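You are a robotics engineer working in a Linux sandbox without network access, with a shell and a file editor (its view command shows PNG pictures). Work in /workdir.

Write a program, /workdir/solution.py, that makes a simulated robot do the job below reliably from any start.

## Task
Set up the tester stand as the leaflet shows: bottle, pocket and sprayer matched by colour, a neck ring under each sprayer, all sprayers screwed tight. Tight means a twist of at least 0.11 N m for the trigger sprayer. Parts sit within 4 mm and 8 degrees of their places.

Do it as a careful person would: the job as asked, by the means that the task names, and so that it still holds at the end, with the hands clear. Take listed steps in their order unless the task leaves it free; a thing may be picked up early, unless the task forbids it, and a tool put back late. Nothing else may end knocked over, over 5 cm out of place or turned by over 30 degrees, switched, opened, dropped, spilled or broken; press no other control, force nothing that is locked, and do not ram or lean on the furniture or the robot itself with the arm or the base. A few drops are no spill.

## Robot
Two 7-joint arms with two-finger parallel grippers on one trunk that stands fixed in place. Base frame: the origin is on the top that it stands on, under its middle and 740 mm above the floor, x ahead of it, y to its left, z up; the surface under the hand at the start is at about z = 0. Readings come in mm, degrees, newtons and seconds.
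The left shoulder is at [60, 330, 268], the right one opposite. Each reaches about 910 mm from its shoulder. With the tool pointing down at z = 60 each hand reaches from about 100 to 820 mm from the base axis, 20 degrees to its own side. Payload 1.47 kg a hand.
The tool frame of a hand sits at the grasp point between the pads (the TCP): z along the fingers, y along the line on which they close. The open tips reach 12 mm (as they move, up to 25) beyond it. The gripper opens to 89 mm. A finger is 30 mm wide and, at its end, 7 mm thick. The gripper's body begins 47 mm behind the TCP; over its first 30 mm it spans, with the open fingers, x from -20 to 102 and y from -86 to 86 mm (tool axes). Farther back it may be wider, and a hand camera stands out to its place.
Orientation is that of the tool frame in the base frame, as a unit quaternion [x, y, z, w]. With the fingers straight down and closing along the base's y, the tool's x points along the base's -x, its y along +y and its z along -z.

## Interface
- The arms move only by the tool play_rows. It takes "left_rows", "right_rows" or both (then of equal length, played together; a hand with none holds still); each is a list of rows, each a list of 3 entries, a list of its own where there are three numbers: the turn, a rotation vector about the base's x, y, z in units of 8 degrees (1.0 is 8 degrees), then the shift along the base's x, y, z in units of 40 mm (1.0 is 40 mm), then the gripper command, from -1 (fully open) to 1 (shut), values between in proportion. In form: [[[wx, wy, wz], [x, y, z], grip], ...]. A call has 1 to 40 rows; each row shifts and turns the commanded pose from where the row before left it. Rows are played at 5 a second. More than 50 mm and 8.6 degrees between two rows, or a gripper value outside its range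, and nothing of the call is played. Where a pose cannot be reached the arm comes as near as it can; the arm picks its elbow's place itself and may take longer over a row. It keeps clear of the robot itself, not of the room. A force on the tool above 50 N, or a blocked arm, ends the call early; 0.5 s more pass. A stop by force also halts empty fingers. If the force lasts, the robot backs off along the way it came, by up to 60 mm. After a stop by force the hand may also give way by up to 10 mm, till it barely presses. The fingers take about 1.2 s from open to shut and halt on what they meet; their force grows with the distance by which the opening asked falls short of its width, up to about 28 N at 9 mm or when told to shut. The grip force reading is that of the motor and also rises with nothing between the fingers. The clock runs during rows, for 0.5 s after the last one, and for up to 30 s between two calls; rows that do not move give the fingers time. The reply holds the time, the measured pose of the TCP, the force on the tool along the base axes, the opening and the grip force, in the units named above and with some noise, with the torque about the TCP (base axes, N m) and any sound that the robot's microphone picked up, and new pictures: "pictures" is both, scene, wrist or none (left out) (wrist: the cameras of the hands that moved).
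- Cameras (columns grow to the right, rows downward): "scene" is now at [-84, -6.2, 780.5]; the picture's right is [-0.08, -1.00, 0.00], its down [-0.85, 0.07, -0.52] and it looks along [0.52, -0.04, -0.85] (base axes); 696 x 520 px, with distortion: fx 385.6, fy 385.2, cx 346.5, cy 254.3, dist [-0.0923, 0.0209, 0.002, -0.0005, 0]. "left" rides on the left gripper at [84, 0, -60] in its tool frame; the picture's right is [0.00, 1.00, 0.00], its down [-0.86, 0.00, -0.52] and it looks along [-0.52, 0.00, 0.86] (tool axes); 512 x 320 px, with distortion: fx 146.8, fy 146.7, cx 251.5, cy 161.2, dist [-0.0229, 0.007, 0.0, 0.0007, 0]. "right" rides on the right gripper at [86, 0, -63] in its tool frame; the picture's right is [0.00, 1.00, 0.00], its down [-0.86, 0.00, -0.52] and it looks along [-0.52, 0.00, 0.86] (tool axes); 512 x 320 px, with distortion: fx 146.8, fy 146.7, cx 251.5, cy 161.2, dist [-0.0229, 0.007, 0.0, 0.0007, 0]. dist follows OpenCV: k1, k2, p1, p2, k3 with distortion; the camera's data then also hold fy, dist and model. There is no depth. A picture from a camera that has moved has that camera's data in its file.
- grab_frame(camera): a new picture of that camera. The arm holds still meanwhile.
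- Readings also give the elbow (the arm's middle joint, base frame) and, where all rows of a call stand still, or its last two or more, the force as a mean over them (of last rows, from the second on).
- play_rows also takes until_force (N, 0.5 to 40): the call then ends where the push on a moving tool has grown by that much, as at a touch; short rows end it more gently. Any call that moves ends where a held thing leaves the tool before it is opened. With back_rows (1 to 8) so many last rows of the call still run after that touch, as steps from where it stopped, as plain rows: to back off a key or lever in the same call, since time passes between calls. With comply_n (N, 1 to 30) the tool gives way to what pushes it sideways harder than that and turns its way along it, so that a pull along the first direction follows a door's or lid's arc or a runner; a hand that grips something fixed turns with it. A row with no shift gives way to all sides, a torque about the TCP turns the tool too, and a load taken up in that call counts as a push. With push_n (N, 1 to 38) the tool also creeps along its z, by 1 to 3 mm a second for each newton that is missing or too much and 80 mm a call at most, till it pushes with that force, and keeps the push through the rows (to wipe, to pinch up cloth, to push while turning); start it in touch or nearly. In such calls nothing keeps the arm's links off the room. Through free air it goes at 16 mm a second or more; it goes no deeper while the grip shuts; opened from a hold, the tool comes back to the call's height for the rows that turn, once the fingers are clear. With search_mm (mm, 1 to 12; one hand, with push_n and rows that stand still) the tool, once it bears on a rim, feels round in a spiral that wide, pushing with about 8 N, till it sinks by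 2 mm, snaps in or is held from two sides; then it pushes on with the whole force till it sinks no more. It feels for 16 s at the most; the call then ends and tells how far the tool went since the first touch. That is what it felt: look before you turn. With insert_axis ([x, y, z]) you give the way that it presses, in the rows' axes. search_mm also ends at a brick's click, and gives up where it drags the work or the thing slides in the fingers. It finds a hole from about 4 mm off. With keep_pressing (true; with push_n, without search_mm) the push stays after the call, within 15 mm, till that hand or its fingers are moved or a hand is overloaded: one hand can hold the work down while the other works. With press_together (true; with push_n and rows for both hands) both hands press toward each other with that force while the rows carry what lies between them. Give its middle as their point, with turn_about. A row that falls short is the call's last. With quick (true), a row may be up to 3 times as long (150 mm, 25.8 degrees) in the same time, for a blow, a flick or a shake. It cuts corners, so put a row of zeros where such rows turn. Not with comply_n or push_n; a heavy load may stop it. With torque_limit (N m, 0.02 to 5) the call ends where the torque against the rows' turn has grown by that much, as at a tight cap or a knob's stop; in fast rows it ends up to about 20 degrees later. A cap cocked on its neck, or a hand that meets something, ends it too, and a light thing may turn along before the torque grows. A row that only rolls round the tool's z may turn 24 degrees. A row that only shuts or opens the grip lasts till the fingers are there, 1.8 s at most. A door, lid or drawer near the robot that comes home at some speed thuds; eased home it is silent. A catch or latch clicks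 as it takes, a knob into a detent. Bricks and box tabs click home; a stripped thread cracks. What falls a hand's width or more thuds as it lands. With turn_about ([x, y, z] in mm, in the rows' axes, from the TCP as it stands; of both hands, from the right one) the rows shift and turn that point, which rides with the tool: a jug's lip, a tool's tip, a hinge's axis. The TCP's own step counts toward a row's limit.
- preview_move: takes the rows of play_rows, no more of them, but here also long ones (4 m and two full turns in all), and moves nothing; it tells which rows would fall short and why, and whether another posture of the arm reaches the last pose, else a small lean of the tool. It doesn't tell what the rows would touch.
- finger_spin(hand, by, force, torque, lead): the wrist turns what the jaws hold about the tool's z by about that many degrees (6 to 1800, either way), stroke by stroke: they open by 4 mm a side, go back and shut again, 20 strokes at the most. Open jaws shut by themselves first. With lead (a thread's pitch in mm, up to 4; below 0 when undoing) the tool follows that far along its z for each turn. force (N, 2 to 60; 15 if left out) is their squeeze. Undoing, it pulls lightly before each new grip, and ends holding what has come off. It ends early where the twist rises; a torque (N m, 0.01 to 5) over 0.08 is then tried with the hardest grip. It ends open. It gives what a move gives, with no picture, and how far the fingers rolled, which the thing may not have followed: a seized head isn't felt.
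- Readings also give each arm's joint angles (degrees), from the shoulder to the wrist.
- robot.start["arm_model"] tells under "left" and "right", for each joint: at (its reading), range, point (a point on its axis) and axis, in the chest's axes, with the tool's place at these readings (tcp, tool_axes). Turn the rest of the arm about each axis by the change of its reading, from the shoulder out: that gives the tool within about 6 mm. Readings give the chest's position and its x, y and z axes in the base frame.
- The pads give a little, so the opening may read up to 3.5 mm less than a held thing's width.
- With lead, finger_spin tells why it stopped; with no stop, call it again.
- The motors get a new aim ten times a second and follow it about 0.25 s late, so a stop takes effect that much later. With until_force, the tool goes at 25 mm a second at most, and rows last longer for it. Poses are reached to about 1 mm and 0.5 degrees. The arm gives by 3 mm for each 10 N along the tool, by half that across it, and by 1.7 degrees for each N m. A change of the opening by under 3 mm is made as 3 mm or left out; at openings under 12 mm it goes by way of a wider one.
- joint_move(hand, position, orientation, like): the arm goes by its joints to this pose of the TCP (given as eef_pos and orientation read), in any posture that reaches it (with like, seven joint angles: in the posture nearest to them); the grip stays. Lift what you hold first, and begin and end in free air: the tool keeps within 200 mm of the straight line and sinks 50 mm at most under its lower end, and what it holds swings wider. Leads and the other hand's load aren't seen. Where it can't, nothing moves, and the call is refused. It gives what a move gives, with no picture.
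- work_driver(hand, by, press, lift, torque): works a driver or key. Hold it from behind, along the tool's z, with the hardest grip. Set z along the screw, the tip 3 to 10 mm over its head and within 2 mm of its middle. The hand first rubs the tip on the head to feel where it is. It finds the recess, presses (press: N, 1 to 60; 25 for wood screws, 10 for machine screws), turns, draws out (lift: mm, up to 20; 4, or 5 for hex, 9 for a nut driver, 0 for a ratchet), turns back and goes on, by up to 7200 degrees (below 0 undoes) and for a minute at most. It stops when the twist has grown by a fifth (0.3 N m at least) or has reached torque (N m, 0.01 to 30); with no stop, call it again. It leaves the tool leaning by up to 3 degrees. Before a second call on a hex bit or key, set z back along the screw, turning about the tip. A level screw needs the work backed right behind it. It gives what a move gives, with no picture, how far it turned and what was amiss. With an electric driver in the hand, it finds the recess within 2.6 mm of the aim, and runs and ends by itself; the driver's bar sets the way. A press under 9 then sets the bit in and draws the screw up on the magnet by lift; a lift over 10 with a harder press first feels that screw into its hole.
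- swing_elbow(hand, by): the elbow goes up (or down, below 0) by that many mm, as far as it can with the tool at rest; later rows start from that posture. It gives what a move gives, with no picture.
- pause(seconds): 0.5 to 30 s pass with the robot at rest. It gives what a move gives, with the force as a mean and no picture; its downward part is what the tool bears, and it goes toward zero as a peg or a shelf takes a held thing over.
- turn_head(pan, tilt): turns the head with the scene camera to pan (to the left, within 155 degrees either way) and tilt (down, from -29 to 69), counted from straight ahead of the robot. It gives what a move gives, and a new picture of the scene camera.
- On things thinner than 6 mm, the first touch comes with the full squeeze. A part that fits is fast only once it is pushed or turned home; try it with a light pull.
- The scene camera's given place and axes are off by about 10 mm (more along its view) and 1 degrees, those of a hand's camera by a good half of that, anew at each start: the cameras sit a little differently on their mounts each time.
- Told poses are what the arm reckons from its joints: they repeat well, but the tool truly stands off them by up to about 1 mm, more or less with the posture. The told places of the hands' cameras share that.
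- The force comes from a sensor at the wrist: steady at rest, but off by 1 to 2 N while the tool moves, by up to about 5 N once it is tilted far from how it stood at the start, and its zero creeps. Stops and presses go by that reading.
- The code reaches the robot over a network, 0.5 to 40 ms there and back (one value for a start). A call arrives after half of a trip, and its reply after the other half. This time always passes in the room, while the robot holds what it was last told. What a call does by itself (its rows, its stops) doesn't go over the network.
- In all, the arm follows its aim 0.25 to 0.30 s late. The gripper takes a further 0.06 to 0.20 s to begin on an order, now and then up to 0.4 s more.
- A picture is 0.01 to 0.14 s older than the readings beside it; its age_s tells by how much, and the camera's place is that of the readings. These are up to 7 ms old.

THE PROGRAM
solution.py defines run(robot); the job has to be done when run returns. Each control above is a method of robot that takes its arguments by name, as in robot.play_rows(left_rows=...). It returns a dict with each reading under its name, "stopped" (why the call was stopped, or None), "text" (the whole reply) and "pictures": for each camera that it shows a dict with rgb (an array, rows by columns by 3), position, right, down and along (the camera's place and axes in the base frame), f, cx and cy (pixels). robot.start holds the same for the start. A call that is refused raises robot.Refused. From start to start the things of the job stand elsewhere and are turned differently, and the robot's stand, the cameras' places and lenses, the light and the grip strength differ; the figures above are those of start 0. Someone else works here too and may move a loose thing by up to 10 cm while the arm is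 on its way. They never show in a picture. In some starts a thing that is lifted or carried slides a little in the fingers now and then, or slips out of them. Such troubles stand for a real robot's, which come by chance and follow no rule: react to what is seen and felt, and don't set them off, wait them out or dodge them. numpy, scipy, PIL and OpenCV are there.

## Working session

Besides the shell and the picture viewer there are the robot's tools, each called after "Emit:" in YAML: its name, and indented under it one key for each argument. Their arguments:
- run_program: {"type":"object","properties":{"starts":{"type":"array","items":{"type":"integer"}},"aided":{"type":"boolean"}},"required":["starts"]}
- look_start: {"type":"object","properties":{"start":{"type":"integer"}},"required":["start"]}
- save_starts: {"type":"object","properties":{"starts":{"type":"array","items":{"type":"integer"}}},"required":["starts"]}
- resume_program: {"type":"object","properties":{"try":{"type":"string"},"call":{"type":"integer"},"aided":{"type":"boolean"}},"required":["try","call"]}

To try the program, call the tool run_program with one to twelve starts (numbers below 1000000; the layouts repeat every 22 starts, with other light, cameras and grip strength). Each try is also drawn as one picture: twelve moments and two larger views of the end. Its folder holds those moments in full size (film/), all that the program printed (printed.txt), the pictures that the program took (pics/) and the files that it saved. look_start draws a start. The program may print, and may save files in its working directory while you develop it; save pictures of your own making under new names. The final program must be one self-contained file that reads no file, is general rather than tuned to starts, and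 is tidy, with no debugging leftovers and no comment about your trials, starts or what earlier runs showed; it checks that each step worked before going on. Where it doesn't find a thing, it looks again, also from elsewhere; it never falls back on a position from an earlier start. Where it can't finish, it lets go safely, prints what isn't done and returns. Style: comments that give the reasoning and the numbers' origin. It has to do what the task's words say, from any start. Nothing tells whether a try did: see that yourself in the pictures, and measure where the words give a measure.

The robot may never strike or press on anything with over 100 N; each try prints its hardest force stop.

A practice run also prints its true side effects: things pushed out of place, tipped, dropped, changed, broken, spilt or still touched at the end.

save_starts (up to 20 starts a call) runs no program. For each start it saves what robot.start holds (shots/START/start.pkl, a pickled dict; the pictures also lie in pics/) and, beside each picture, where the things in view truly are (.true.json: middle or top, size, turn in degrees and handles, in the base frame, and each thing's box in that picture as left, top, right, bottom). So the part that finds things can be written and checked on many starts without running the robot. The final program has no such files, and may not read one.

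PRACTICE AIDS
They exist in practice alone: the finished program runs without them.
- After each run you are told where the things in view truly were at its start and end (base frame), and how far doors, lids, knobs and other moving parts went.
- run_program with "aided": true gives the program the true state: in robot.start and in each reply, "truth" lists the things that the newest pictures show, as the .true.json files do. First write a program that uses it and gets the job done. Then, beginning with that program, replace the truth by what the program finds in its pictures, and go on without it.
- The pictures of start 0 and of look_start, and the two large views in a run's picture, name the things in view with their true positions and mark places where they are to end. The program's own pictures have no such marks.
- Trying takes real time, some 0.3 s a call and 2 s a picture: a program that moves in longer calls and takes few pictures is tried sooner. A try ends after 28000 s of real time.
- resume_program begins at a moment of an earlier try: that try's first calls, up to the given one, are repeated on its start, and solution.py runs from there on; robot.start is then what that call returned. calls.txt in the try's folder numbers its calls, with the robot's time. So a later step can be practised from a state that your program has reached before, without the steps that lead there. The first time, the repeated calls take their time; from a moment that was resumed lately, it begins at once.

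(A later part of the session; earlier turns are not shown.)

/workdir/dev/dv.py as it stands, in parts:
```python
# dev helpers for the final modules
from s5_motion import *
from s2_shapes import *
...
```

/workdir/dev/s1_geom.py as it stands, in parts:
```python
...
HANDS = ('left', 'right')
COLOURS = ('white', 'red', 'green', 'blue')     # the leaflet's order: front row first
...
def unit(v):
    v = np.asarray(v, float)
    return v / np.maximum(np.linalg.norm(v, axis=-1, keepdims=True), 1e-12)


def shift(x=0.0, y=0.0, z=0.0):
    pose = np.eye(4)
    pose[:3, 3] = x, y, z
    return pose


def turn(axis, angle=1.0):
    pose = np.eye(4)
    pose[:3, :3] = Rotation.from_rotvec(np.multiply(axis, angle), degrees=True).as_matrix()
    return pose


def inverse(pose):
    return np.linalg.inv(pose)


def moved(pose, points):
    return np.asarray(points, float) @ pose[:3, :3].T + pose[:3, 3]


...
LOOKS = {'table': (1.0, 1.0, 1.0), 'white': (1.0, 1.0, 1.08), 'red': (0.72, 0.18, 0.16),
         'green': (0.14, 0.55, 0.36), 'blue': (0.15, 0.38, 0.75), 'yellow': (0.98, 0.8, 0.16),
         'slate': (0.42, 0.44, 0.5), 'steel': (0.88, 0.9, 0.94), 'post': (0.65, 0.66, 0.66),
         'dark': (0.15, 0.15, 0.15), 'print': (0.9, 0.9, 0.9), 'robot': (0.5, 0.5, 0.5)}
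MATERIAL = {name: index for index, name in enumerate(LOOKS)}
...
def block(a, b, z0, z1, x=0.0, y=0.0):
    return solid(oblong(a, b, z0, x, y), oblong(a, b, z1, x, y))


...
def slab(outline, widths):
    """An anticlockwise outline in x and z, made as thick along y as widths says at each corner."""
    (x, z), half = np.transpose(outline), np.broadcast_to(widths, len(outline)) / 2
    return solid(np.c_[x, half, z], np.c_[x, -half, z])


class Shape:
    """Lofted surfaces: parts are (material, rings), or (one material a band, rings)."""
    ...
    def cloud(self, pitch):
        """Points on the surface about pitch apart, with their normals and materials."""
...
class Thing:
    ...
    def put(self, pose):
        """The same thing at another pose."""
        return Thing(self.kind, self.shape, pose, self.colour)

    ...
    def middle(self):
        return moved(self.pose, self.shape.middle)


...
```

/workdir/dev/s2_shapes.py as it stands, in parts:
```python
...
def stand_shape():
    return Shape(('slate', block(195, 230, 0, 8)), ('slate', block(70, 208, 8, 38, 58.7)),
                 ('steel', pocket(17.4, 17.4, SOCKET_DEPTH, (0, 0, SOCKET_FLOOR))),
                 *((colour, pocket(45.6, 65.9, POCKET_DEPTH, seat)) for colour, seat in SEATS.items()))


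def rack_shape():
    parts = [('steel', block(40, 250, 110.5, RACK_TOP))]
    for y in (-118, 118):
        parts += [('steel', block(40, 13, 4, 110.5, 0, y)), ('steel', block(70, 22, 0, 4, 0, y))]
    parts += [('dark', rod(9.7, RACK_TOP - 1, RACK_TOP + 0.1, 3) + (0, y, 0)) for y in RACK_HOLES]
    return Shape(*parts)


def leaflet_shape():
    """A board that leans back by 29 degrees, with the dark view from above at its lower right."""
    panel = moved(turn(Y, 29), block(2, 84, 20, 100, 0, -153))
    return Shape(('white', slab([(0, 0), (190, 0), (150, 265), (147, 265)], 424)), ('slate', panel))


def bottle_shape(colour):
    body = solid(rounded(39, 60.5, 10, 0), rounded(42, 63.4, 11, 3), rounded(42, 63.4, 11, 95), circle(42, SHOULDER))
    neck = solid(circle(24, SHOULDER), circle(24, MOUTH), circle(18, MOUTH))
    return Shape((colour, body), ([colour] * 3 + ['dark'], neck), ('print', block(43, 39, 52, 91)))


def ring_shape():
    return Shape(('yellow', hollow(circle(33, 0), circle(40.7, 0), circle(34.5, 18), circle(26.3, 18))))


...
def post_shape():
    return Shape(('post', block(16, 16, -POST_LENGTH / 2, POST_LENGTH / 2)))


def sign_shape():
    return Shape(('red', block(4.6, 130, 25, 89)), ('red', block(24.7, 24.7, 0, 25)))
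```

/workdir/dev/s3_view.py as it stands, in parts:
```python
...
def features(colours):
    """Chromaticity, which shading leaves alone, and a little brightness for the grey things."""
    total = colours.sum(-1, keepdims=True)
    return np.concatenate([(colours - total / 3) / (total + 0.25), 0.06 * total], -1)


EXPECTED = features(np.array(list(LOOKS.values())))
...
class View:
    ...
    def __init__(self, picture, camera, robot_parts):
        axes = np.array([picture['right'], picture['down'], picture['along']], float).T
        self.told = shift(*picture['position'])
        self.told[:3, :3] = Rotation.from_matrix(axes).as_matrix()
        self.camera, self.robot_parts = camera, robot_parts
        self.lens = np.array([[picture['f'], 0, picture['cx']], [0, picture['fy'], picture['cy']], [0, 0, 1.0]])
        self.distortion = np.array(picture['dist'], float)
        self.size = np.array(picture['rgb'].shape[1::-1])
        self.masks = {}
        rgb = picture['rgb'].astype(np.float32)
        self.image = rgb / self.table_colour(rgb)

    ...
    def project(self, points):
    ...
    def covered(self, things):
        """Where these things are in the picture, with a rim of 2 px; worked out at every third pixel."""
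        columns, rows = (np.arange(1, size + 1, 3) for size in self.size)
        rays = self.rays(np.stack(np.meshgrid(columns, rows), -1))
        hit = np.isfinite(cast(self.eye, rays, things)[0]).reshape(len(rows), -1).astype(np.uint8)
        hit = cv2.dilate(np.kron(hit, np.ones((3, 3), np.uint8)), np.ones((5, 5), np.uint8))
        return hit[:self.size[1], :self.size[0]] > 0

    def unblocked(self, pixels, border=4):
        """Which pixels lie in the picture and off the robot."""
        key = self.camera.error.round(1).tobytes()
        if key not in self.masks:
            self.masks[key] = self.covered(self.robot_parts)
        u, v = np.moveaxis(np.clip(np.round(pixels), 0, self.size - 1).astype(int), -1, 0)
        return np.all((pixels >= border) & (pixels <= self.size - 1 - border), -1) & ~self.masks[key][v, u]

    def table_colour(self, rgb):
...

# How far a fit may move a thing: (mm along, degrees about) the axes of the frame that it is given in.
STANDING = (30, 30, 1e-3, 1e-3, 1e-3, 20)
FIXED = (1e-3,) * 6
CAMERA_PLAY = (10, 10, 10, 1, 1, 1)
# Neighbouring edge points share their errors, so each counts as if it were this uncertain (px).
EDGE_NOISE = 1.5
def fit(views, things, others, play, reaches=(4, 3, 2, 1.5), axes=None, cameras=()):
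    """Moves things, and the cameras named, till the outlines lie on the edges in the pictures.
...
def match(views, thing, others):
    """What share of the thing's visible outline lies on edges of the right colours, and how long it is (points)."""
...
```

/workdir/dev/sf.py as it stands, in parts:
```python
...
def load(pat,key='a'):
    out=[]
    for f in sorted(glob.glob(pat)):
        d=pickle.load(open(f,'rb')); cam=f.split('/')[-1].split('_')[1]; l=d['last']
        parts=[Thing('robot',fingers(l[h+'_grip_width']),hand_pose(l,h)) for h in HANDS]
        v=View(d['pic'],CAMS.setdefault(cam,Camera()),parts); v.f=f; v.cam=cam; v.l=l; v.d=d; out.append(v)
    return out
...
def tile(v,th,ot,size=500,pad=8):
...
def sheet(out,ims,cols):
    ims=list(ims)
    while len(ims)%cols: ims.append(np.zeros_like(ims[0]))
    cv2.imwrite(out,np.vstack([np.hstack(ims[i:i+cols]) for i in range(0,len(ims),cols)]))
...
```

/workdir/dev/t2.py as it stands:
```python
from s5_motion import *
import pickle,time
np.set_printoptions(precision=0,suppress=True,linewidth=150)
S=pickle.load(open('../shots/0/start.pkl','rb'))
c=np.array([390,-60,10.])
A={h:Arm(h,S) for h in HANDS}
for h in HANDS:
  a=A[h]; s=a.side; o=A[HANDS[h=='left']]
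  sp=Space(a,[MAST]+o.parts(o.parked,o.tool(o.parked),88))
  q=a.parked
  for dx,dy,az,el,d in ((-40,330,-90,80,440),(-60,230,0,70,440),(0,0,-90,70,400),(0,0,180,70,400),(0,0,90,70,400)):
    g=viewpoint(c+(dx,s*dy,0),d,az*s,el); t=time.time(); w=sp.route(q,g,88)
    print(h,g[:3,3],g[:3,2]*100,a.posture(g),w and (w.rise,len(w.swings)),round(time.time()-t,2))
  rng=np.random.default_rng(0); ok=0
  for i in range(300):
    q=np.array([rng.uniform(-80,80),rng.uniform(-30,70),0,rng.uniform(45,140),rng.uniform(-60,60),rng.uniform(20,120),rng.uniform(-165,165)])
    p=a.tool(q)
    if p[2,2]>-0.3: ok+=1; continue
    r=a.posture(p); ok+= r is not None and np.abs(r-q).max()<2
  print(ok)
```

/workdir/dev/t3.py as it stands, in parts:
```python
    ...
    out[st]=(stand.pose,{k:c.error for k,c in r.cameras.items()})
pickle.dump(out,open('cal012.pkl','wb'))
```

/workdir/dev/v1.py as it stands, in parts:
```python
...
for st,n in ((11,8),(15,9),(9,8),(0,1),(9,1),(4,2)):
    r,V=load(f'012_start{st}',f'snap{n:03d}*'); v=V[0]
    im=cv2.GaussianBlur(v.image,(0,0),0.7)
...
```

View /tmp/a.png

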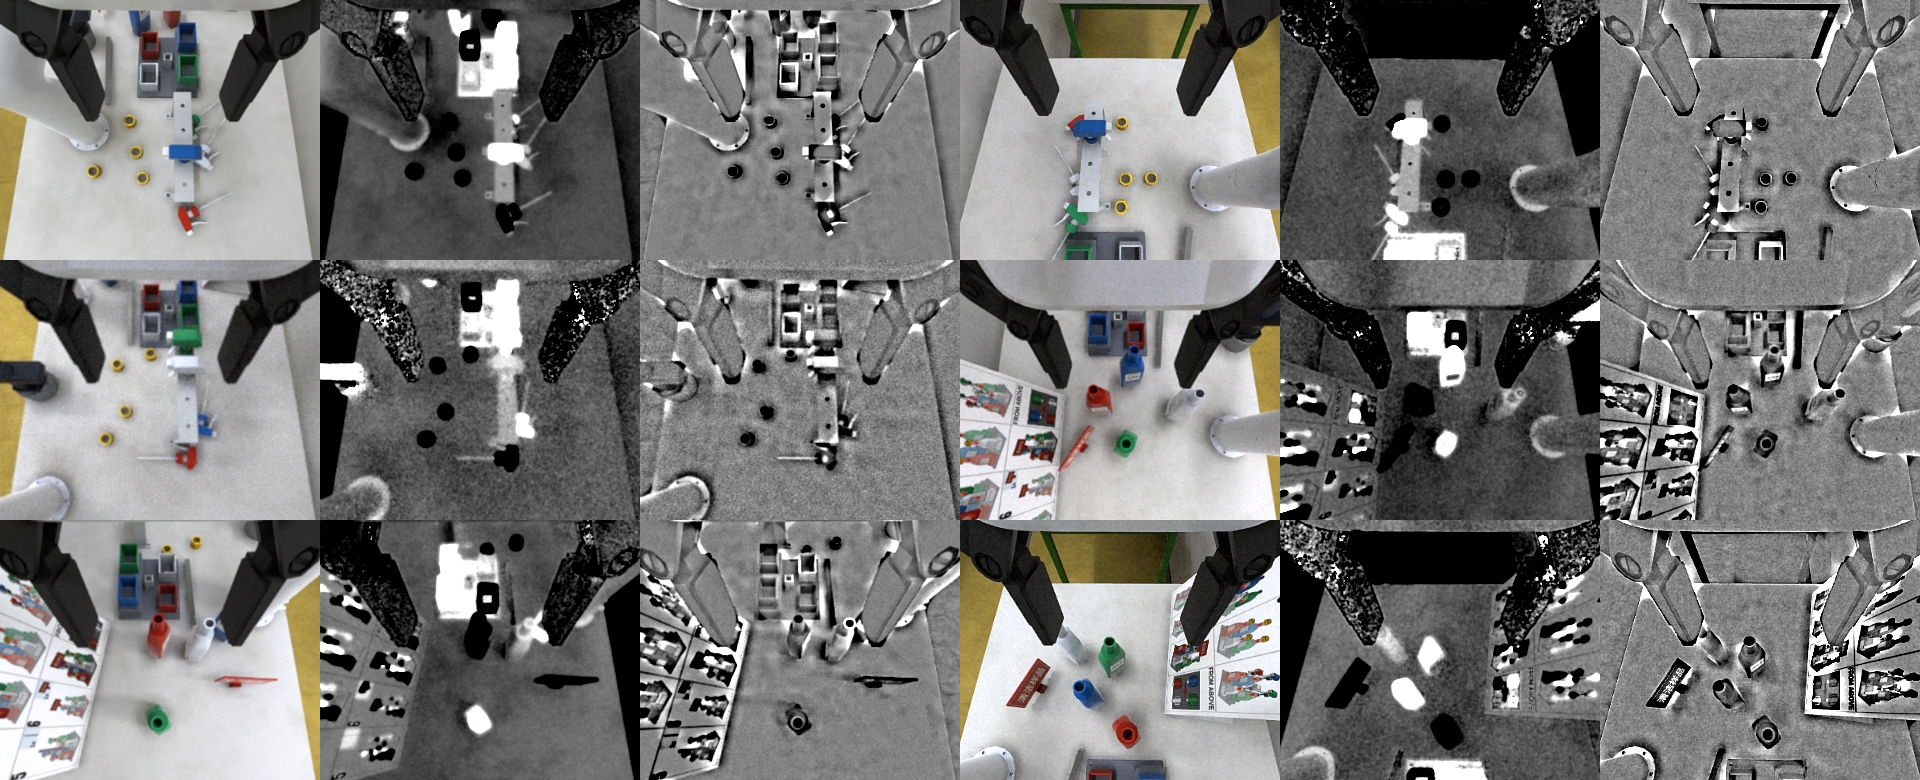

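```bash
cd /workdir/dev; git init -q . 2>/dev/null; mkdir -p old; mv m?.py e?.py k1.py kin0.py lib0.py vis0.py sf.py old_s3_view.py P20*.pkl t1.py t2.py old/; 
cat > s3b_search.py <<'E'
E
rm s3b_search.py
cat >> s3_view.py <<'E'
E
cat > s6_search.py <<'E'
from s2_shapes import *  #DEV
from s5_motion import *  #DEV

# ---------------------------------------------------------------- searching the table

TABLE = ((-100, 720), (-800, 850))      # where things may be: from and to, in x and in y


def ramp(value, zero, one):
    return np.clip((value - zero) / (one - zero), 0, 1)


def likeness(image, material):
    """How much each pixel looks like the material, from 0 to 1."""
    image = cv2.GaussianBlur(image, (0, 0), 0.7)
    bright, chroma = image.mean(2), features(image)[..., :3]
    strength, tint = np.linalg.norm(chroma, axis=2), chroma[..., 2] - chroma[..., 0]
    if material in ('white', 'steel'):      # as bright as the beige table, but bluer by about 0.03
        return ramp(tint, 0.008, 0.02) * ramp(strength, 0.09, 0.05) * ramp(bright, 0.45, 0.6)
    if material == 'slate':
        return ramp(tint, 0.01, 0.03) * ramp(strength, 0.15, 0.1) * ramp(bright, 0.75, 0.6)
    if material == 'post':
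        around = cv2.medianBlur(np.clip(bright * 160, 1, 255).astype(np.uint8), 41) / 160
        return ramp(bright / around, 0.92, 0.8) * ramp(strength, 0.06, 0.03)
    if material == 'paper':     # print shows as fine detail all over
        detail = np.abs(bright - cv2.GaussianBlur(bright, (0, 0), 2)) > 0.03
        return ramp(cv2.GaussianBlur(detail.astype(np.float32), (0, 0), 5), 0.1, 0.3)
    expected = EXPECTED[MATERIAL[material], :3]
    along = chroma @ unit(expected)
    return ramp(along / np.linalg.norm(expected), 0.2, 0.45) * ramp(along / (strength + 1e-6), 0.85, 0.93)


def on_plane(view, picture, corner, pitch, cells):
    """An undistorted picture laid out on a level grid that begins at corner; its rows go along x."""
    to_camera = view.lens @ inverse(view.pose)[:3] @ np.c_[np.r_[Y * pitch, 0], np.r_[X * pitch, 0], np.r_[corner, 1]]
    laid = cv2.warpPerspective(picture, to_camera, cells[::-1], flags=cv2.INTER_LINEAR | cv2.WARP_INVERSE_MAP)
    ahead = np.add.outer(to_camera[2, 1] * np.arange(cells[0]), to_camera[2, 0] * np.arange(cells[1]))
    return laid * (ahead + to_camera[2, 2] > 0)[..., None]


def template(shape, rest, pitch):
    """Points just inside the thing count for it, and points a little way outside against it.

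    Gives (material, points, weight); each material has the same say.
    """
    points, normals, materials = shape.cloud(4.0)
    inside, outside = moved(rest, points - normals), moved(rest, points + normals * (6 + pitch))
    clear = (cKDTree(inside).query(outside)[0] > 4 + pitch) & (outside[:, 2] > 0)
    names = [name for name in LOOKS if name not in ('dark', 'print') and np.any(materials == MATERIAL[name])]
    choice = np.random.default_rng(0).permutation
    groups = [(name, choice(some[keep & (materials == MATERIAL[name])])[:160], sign)
              for name in names for some, keep, sign in ((inside, True, 1), (outside, clear, -1))]
    return [(name, some, sign / len(some) / len(names)) for name, some, sign in groups]


def scan(views, thing, rests, others, area=TABLE, count=3):
    """The likeliest few poses of a thing that lies in one of the ways of rests, as (score, pose).

    The colour of each point over the table is averaged over all views in which neither the robot nor
    another known thing covers it. The thing's template is then slid and turned through that volume.
    """
    radius = thing.shape.radius
    pitch = 4.0 if radius < 140 else 8.0
    rim, (low, high) = math.ceil(radius / pitch) + 5, np.transpose(area)
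    nx, ny = np.ceil((high - low) / pitch).astype(int) + 1
    free = [~view.covered(others) & ~view.robot_mask() for view in views]

    @functools.cache
    def pictures(material):
        return [cv2.undistort(np.dstack([likeness(view.image, material) * mask, mask]).astype(np.float32),
                              view.lens, view.distortion) for view, mask in zip(views, free)]

    @functools.cache
    def layer(material, level):
        corner = np.r_[low - rim * pitch, (level + 0.5) * 2 * pitch]
        total = sum(on_plane(view, picture, corner, pitch, (nx + 2 * rim, ny + 2 * rim))
                    for view, picture in zip(views, pictures(material)))
        return total[..., 0] / (total[..., 1] + 0.3)

    found = []
    for rest, period in rests:
        rest = shift(*-moved(rest, thing.shape.middle)[:2]) @ rest
        groups = template(thing.shape, rest, pitch)
        for yaw in np.arange(0, period, min(math.degrees(2 * pitch / radius), 10)):
            score = np.zeros((nx, ny), np.float32)
            for material, points, weight in groups:
                points = moved(turn(Z, yaw), points) / pitch
                cells = np.c_[np.round(points[:, :2]) + rim, points[:, 2] // 2].astype(int)
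                score += weight * sum(layer(material, level)[i:i + nx, j:j + ny] for i, j, level in cells)
            best = np.unravel_index(score.argmax(), score.shape)
            found.append((float(score[best]), shift(*(low + pitch * np.array(best))) @ turn(Z, yaw) @ rest))
    distinct = []
    for score, pose in sorted(found, key=lambda entry: -entry[0]):
        if len(distinct) < count and all(offset(thing, pose, other) > 15 for _, other in distinct):
            distinct.append((score, pose))
    return distinct


def offset(thing, one, two):
    """How far the thing's surface in one pose strays from its surface in the other."""
    points = thing.shape.cloud(10.0)[0]
    return cKDTree(moved(one, points)).query(moved(two, points))[0].max()


def resting(shape, up):
    """The pose in which a shape lies on the table with that direction of its own pointing up."""
    pose = turn(Rotation.align_vectors([Z], [up])[0].as_rotvec(degrees=True))
    return shift(z=-moved(pose, shape.corners)[:, 2].min()) @ pose
E
python - <<'E'
import re
s=open('s3_view.py').read()
s=s.replace('''    def unblocked(self, pixels, border=4):
        """Which pixels lie in the picture and off the robot."""
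        key = self.camera.error.round(1).tobytes()
        if key not in self.masks:
            self.masks[key] = self.covered(self.robot_parts)
        u, v = np.moveaxis(np.clip(np.round(pixels), 0, self.size - 1).astype(int), -1, 0)
        return np.all((pixels >= border) & (pixels <= self.size - 1 - border), -1) & ~self.masks[key][v, u]
''','''    def robot_mask(self):
        """Where the robot is in the picture; worked out anew when the camera has been corrected by much."""
        if self.masked_at is None or np.abs(self.camera.error - self.masked_at).max() > 0.7:
            self.masked_at, self.mask = self.camera.error, self.covered(self.robot_parts)
        return self.mask

    def unblocked(self, pixels, border=4):
        """Which pixels lie in the picture and off the robot."""
        u, v = np.moveaxis(np.clip(np.round(pixels), 0, self.size - 1).astype(int), -1, 0)
        return np.all((pixels >= border) & (pixels <= self.size - 1 - border), -1) & ~self.robot_mask()[v, u]
''').replace("self.masks = {}","self.mask = self.masked_at = None").replace("\n\n\n\n# How far","\n\n\n# How far")
open('s3_view.py','w').write(s)
s=open('s1_geom.py').read()
s=s.replace("""'post': (0.65, 0.66, 0.66),
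         'dark'""","""'post': (0.65, 0.66, 0.66),
         'paper': (1.0, 1.0, 0.97), 'dark'""")
open('s1_geom.py','w').write(s)
s=open('s2_shapes.py').read()
s=s.replace("Shape(('white', slab([(0, 0), (190, 0), (150, 265), (147, 265)], 424)), ('slate', panel))","Shape(('paper', moved(turn(Y, 29), block(3, 424, 0, 303))))").replace("""    panel = moved(turn(Y, 29), block(2, 84, 20, 100, 0, -153))\n""","")
open('s2_shapes.py','w').write(s)
E
sed -i 's/from s5_motion import \*/from s6_search import */' dv.py
cat > t4.py <<'E'
from dv import *
import sys
cal=pickle.load(open('cal012.pkl','rb'))
for st in map(int,sys.argv[1:]):
    r,V=load(f'012_start{st}'); W=[v for v in V if v.cam!='scene']
    for h in HANDS: r.cameras[h].error=cal[st][1][h]
    T=[t for v in V for t in v.l.get('truth',[])]
    known=[]
    def find(th,rests,play=STANDING,count=1):
        t=time.time(); c=scan(W,th,[(resting(th.shape,u),p) for u,p in rests],known,count=3); t1=time.time()
        res=[]
        for sc,p in c[:count]:
            x=th.put(p); fit(W,[x],known,play); res.append((match(W,x,known),sc,x))
        best=max(res,key=lambda a:a[0][0]); x=best[2]
        d=min([np.linalg.norm(x.middle()[:2]-t['centre'][:2]) for t in T if th.kind in t['name']] or [-1])
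        print(f'{st} {th.name:14s}',x.middle(),'err %.1f'%d,'scan',[round(a,2) for a,_ in c],'match',[(round(float(a[0][0]),2),a[0][1]) for a in res],'t %.1f %.1f'%(t1-t,time.time()-t1))
        known.append(x)
    find(Thing('stand',stand_shape()),[(Z,360)])
    find(Thing('leaflet',leaflet_shape()),[(Z,360)])
    find(Thing('rack',rack_shape()),[(Z,180)])
    for c in COLOURS[::-1]: find(Thing('bottle',bottle_shape(c),None,c),[(Z,180)])
    find(Thing('sign',sign_shape()),[(Z,180)])
    for i in range(4): find(Thing('ring',ring_shape()),[(Z,1)])
    find(Thing('post',post_shape()),[(X,180)])
    pickle.dump([(k.kind,k.colour,k.pose) for k in known],open(f'/tmp/k{st}.pkl','wb'))
    sheet(f'/tmp/s{st}.png',[tile(v,known,size=512,whole=True) for v in W[:3]+W[7:10]],3)
E
python t4.py 0 11
```

```text
0 stand          [400.9 -49.6  35.9] err -1.0 scan [0.44, 0.34, 0.16] match [(0.76, 9038)] t 4.1 0.8
0 leaflet        [ 476.  -661.7  133.2] err 1085.8 scan [0.2, 0.2, 0.19] match [(0.2, 611)] t 1.5 0.1
0 rack           [278.1 334.7  61.3] err -1.0 scan [0.13, 0.13, 0.12] match [(0.28, 1723)] t 0.8 0.2
0 blue bottle    [362.5 150.4  79.8] err 0.6 scan [0.36, 0.33, 0.28] match [(0.71, 1589)] t 1.8 0.3
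0 green bottle   [375.2 351.6  79.7] err 6.1 scan [0.37, 0.37, 0.34] match [(0.47, 546)] t 1.8 0.2
0 red bottle     [448.9 241.   79.8] err 1.3 scan [0.37, 0.31, 0.27] match [(0.69, 941)] t 1.8 0.2
0 white bottle   [ 431.4 -251.7   79.7] err 407.6 scan [0.2, 0.19, 0.19] match [(0.39, 1475)] t 1.7 0.3
0 sign           [506.  360.4  44.5] err 1.1 scan [0.31, 0.22, 0.16] match [(0.87, 300)] t 1.3 0.1
0 ring           [ 200.1 -246.     9. ] err 1.5 scan [0.61] match [(0.71, 427)] t 0.7 0.2
0 ring           [ 318.  -307.3    9. ] err 1.2 scan [0.56] match [(0.73, 614)] t 0.7 0.2
0 ring           [ 277.8 -375.1    9. ] err 2.0 scan [0.54] match [(0.74, 600)] t 0.7 0.2
0 ring           [ 337.4 -447.7    9. ] err 1.4 scan [0.51] match [(0.77, 295)] t 0.5 0.1
0 post           [259.5 -15.5   8. ] err 1.6 scan [0.58, 0.31, 0.3] match [(0.67, 1518)] t 0.9 0.2
11 stand          [ 299.3 -100.3   35.8] err -1.0 scan [0.48, 0.36, 0.16] match [(0.76, 9571)] t 3.9 0.6
11 leaflet        [135.6 526.8 133.2] err 385.4 scan [0.2, 0.18, 0.17] match [(0.57, 475)] t 1.2 0.1
11 rack           [ 356.6 -474.7   61.3] err -1.0 scan [0.12, 0.12, 0.12] match [(0.15, 2046)] t 0.6 0.2
11 blue bottle    [208.7  53.2  79.8] err 0.3 scan [0.33, 0.3, 0.28] match [(0.6, 1410)] t 1.5 0.2
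11 green bottle   [251.  316.9  79.8] err 3.1 scan [0.4, 0.33, 0.28] match [(0.64, 776)] t 1.6 0.1
11 red bottle     [313.7  91.1  79.8] err 0.3 scan [0.41, 0.32, 0.26] match [(0.7, 1610)] t 1.5 0.2
11 white bottle   [ 330.8 -302.5   79.8] err 375.8 scan [0.28, 0.22, 0.2] match [(0.4, 1390)] t 1.5 0.2
11 sign           [ 80.3 159.2  44.5] err 0.4 scan [0.21, 0.15, 0.15] match [(0.85, 617)] t 1.1 0.1
11 ring           [ 183.2 -299.8    9. ] err 0.8 scan [0.55] match [(0.68, 639)] t 0.5 0.1
11 ring           [ 206.5 -396.9    9. ] err 1.5 scan [0.51] match [(0.74, 594)] t 0.5 0.1
11 ring           [ 227.1 -472.2    9. ] err 1.2 scan [0.47] match [(0.65, 346)] t 0.5 0.1
11 ring           [  84.4 -455.6    9. ] err 1.7 scan [0.44] match [(0.72, 241)] t 0.5 0.1
11 post           [ 104.  -107.1    8. ] err 8.9 scan [0.47, 0.37, 0.32] match [(0.65, 1455)] t 1.0 0.2
```

```bash
cd /workdir/dev; python - <<'E'
s=open('s6_search.py').read()
s=s.replace('''    """Points just inside the thing count for it, and points a little way outside against it.
''','''    """Points just inside the thing count for it; points round its outline as seen from above count against it.
''')
s=s.replace('''    inside, outside = moved(rest, points - normals), moved(rest, points + normals * (6 + pitch))
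    clear = (cKDTree(inside).query(outside)[0] > 4 + pitch) & (outside[:, 2] > 0)
''','''    inside, random = moved(rest, points - normals), np.random.default_rng(0)
    outside = inside + 3 * pitch * unit(random.normal(size=inside.shape) * (1, 1, 0))
    clear = cKDTree(inside[:, :2]).query(outside[:, :2])[0] > 1.8 * pitch
''')
s=s.replace('''    choice = np.random.default_rng(0).permutation
''','').replace("choice(some","random.permutation(some")
open('s6_search.py','w').write(s)
E
python t4.py 0 11 | grep -v ring
cat > v2.py <<'E'
from dv import *
ims=[]
for st,n in ((0,1),(0,2),(0,3),(11,1),(11,3),(9,2)):
    r,V=load(f'012_start{st}',f'snap{n:03d}*'); v=V[0]
    g=lambda a:cv2.cvtColor(np.clip(a*255*(1-0.6*v.robot_mask())+40*v.robot_mask(),0,255).astype(np.uint8),cv2.COLOR_GRAY2BGR)
    ims+=[x[::-1,::-1] for x in (np.clip(v.image[...,::-1]*190,0,255).astype(np.uint8),g(likeness(v.image,'white')),g(likeness(v.image,'paper')))]
sheet('/tmp/a.png',ims,3)
E
python v2.py
```

```text
Traceback (most recent call last):
  File "/workdir/dev/t4.py", line 18, in <module>
    find(Thing('stand',stand_shape()),[(Z,360)])
    ~~~~^^^^^^^^^^^^^^^^^^^^^^^^^^^^^^^^^^^^^^^^
  File "/workdir/dev/t4.py", line 10, in find
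    t=time.time(); c=scan(W,th,[(resting(th.shape,u),p) for u,p in rests],known,count=3); t1=time.time()
                     ~~~~^^^^^^^^^^^^^^^^^^^^^^^^^^^^^^^^^^^^^^^^^^^^^^^^^^^^^^^^^^^^^^^
  File "/workdir/dev/s6_search.py", line 83, in scan
    groups = template(thing.shape, rest, pitch)
  File "/workdir/dev/s6_search.py", line 53, in template
    return [(name, some, sign / len(some) / len(names)) for name, some, sign in groups]
                         ~~~~~^~~~~~~~~~~
ZeroDivisionError: division by zero
```

View /tmp/a.png

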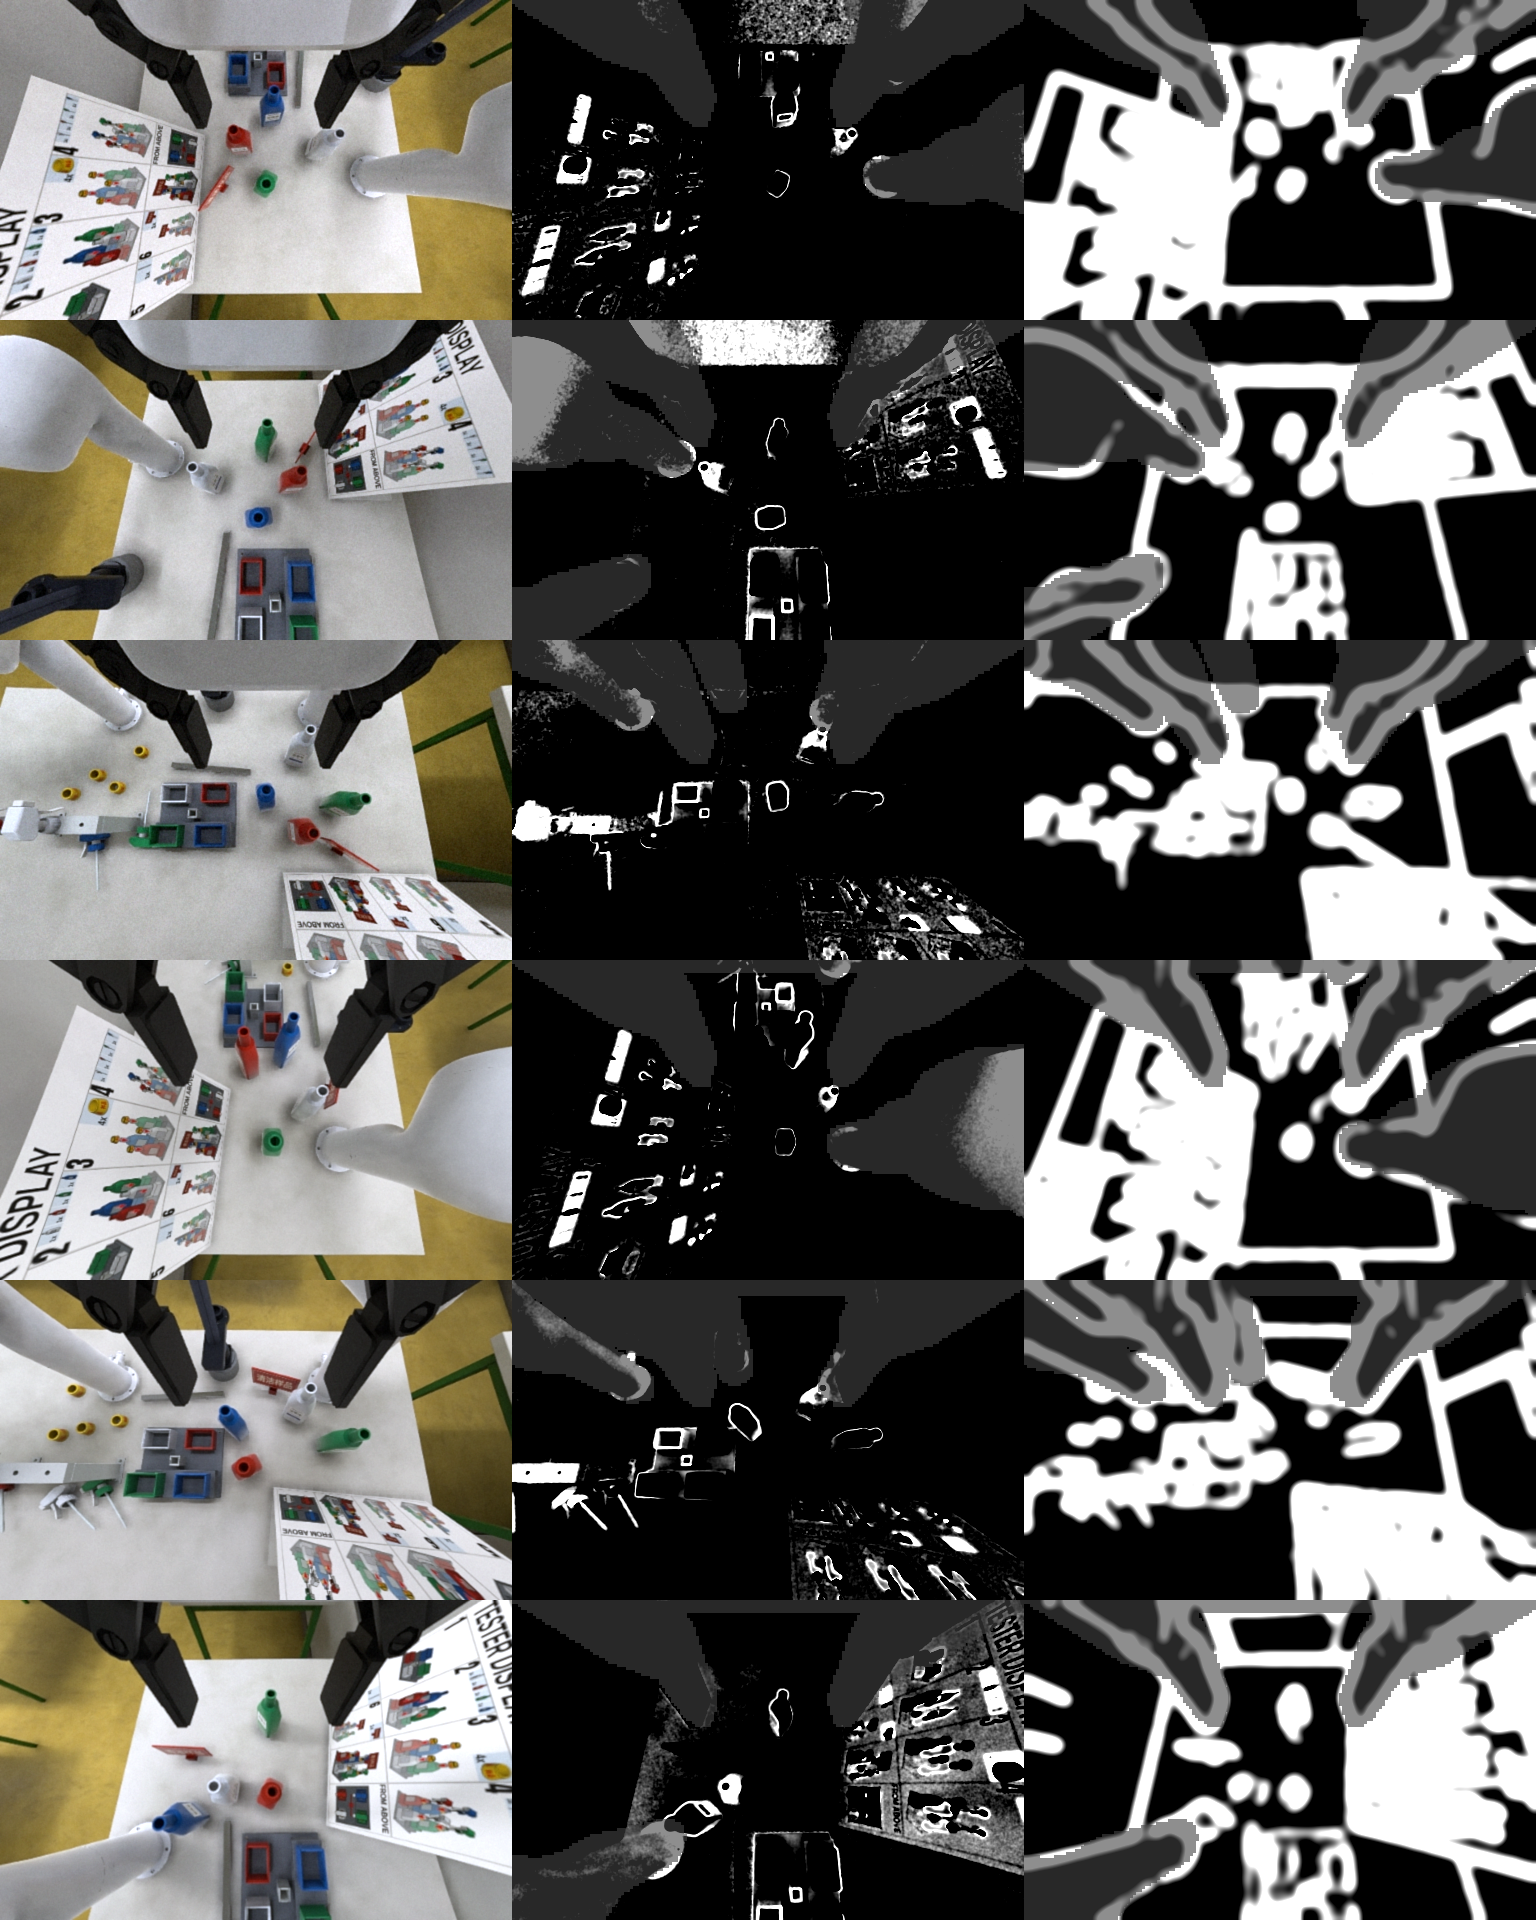

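```bash
cd /workdir/dev; sed -i 's/for name, some, sign in groups\]/for name, some, sign in groups if len(some)]/' s6_search.py; python t4.py 0 11 | grep -v ring
```

```text
0 stand          [400.9 -49.6  35.9] err -1.0 scan [0.64, 0.57, 0.4] match [(0.76, 9038)] t 3.2 0.7
0 leaflet        [622.7 385.2 133.2] err 50.3 scan [0.46, 0.46, 0.45] match [(0.2, 1633)] t 1.1 0.1
0 rack           [ 430.6 -346.6   61.3] err -1.0 scan [0.39, 0.38, 0.33] match [(0.57, 2793)] t 0.6 0.3
0 blue bottle    [362.5 150.4  79.8] err 0.6 scan [0.38, 0.33, 0.3] match [(0.72, 1589)] t 1.4 0.2
0 green bottle   [380.8 351.3  79.8] err 1.3 scan [0.39, 0.32, 0.32] match [(0.67, 469)] t 1.4 0.1
0 red bottle     [448.9 241.   79.8] err 1.3 scan [0.36, 0.32, 0.3] match [(0.69, 939)] t 1.5 0.2
0 white bottle   [219.  242.6  79.8] err 10.5 scan [0.24, 0.22, 0.21] match [(0.36, 812)] t 1.6 0.2
0 sign           [506.  360.4  44.5] err 1.1 scan [0.33, 0.24, 0.21] match [(0.87, 299)] t 1.3 0.2
0 post           [259.5 -15.5   8. ] err 1.6 scan [0.75, 0.39, 0.34] match [(0.67, 1518)] t 0.9 0.2
11 stand          [ 299.3 -100.3   35.8] err -1.0 scan [0.69, 0.59, 0.44] match [(0.76, 9571)] t 3.4 0.6
11 leaflet        [444.4 354.9 133.2] err 37.8 scan [0.52, 0.52, 0.49] match [(0.18, 1929)] t 1.1 0.1
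11 rack           [ 329.  -400.4   61.3] err -1.0 scan [0.34, 0.3, 0.26] match [(0.63, 2470)] t 0.5 0.2
11 blue bottle    [208.7  53.2  79.8] err 0.3 scan [0.33, 0.33, 0.31] match [(0.6, 1408)] t 1.3 0.2
11 green bottle   [251.  316.7  79.8] err 2.9 scan [0.38, 0.34, 0.27] match [(0.64, 775)] t 1.4 0.1
11 red bottle     [313.7  91.1  79.8] err 0.3 scan [0.46, 0.38, 0.34] match [(0.7, 1612)] t 1.4 0.2
11 white bottle   [159.5 219.2  79.8] err 0.6 scan [0.21, 0.2, 0.19] match [(0.76, 661)] t 1.5 0.1
11 sign           [ 339.1 -565.9   44.5] err 769.8 scan [0.26, 0.24, 0.24] match [(0.16, 171)] t 1.2 0.1
11 post           [ 104.4 -115.9    8. ] err 0.4 scan [0.55, 0.37, 0.3] match [(0.72, 1436)] t 0.9 0.2
```

View /tmp/s11.png

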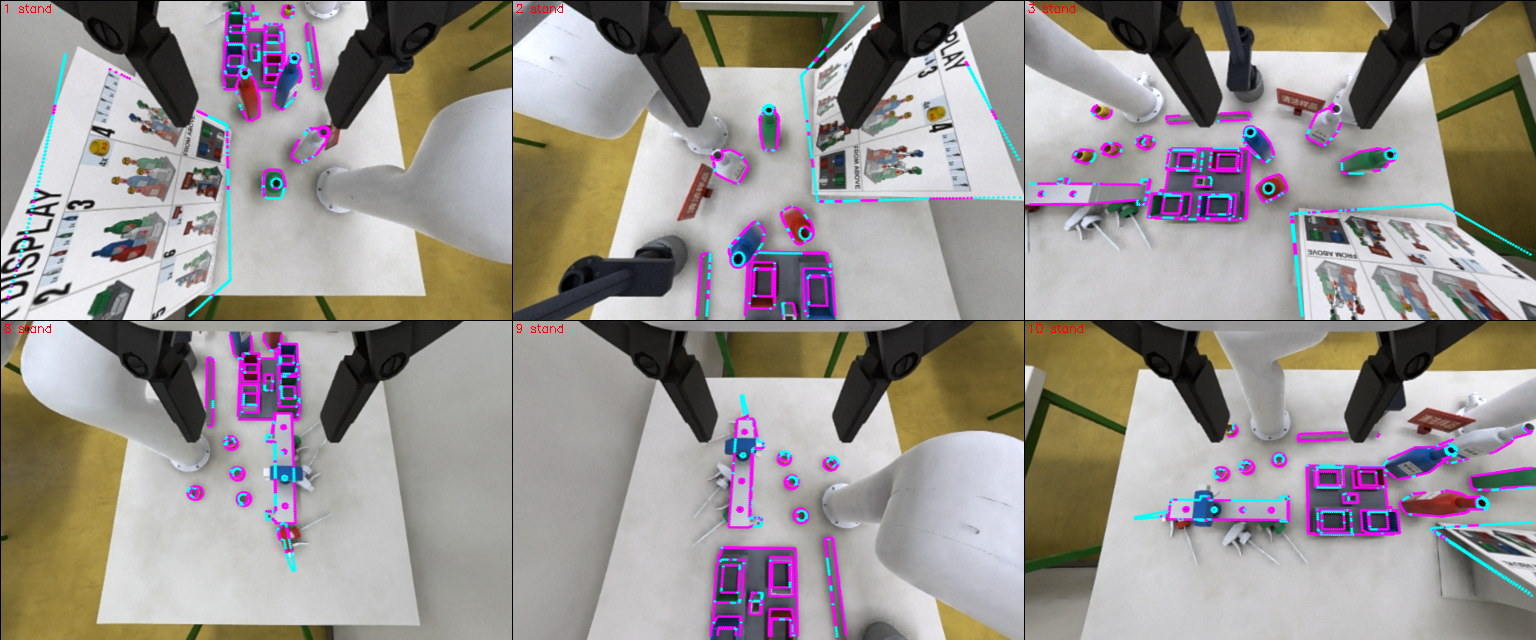

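```bash
cd /workdir/dev; cat > v3.py <<'E'
from dv import *
cal=pickle.load(open('cal012.pkl','rb'))
ims=[]
for st in (11,0,9):
    r,V=load(f'012_start{st}'); W=[v for v in V if v.cam=='left']
    for h in HANDS: r.cameras[h].error=cal[st][1][h]
    T=[t for v in V for t in v.l.get('truth',[]) if 'leaf' in t['name']][0]; print(T)
    p=shift(T['centre'][0],T['centre'][1],0)@turn(Z,T['yaw']+90)@shift(-94)@turn(Y,29)
    g=np.stack(np.meshgrid([0.],np.arange(250,-250,-1.),np.arange(330,-30,-1.),indexing='ij'),-1)[0].transpose(1,0,2)
    for v in W[:3]:
        uv=v.project(moved(p,g)).astype(np.float32)
        im=cv2.remap(np.clip(v.image[...,::-1]*190,0,255).astype(np.uint8),uv,None,cv2.INTER_CUBIC)
        cv2.rectangle(im,(250-212,330-303),(250+212,330),(255,0,255),1); cv2.rectangle(im,(250+153-42,330-100),(250+153+42,310),(255,0,255),1); ims.append(im)
sheet('/tmp/a.png',ims,3)
E
python v3.py
```

```text
{'name': 'leaflet', 'centre': [482.0, 358.0, 133.0], 'size': [420.0, 193.0, 265.0], 'yaw': -95.0, 'tilt': 0, 'foot_top_z': [0.0, 265.0]}
{'name': 'leaflet', 'centre': [668.0, 407.0, 133.0], 'size': [420.0, 193.0, 265.0], 'yaw': -92.0, 'tilt': 0, 'foot_top_z': [0.0, 265.0]}
{'name': 'leaflet', 'centre': [651.0, 572.0, 133.0], 'size': [420.0, 193.0, 265.0], 'yaw': -99.0, 'tilt': 0, 'foot_top_z': [0.0, 265.0]}
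```

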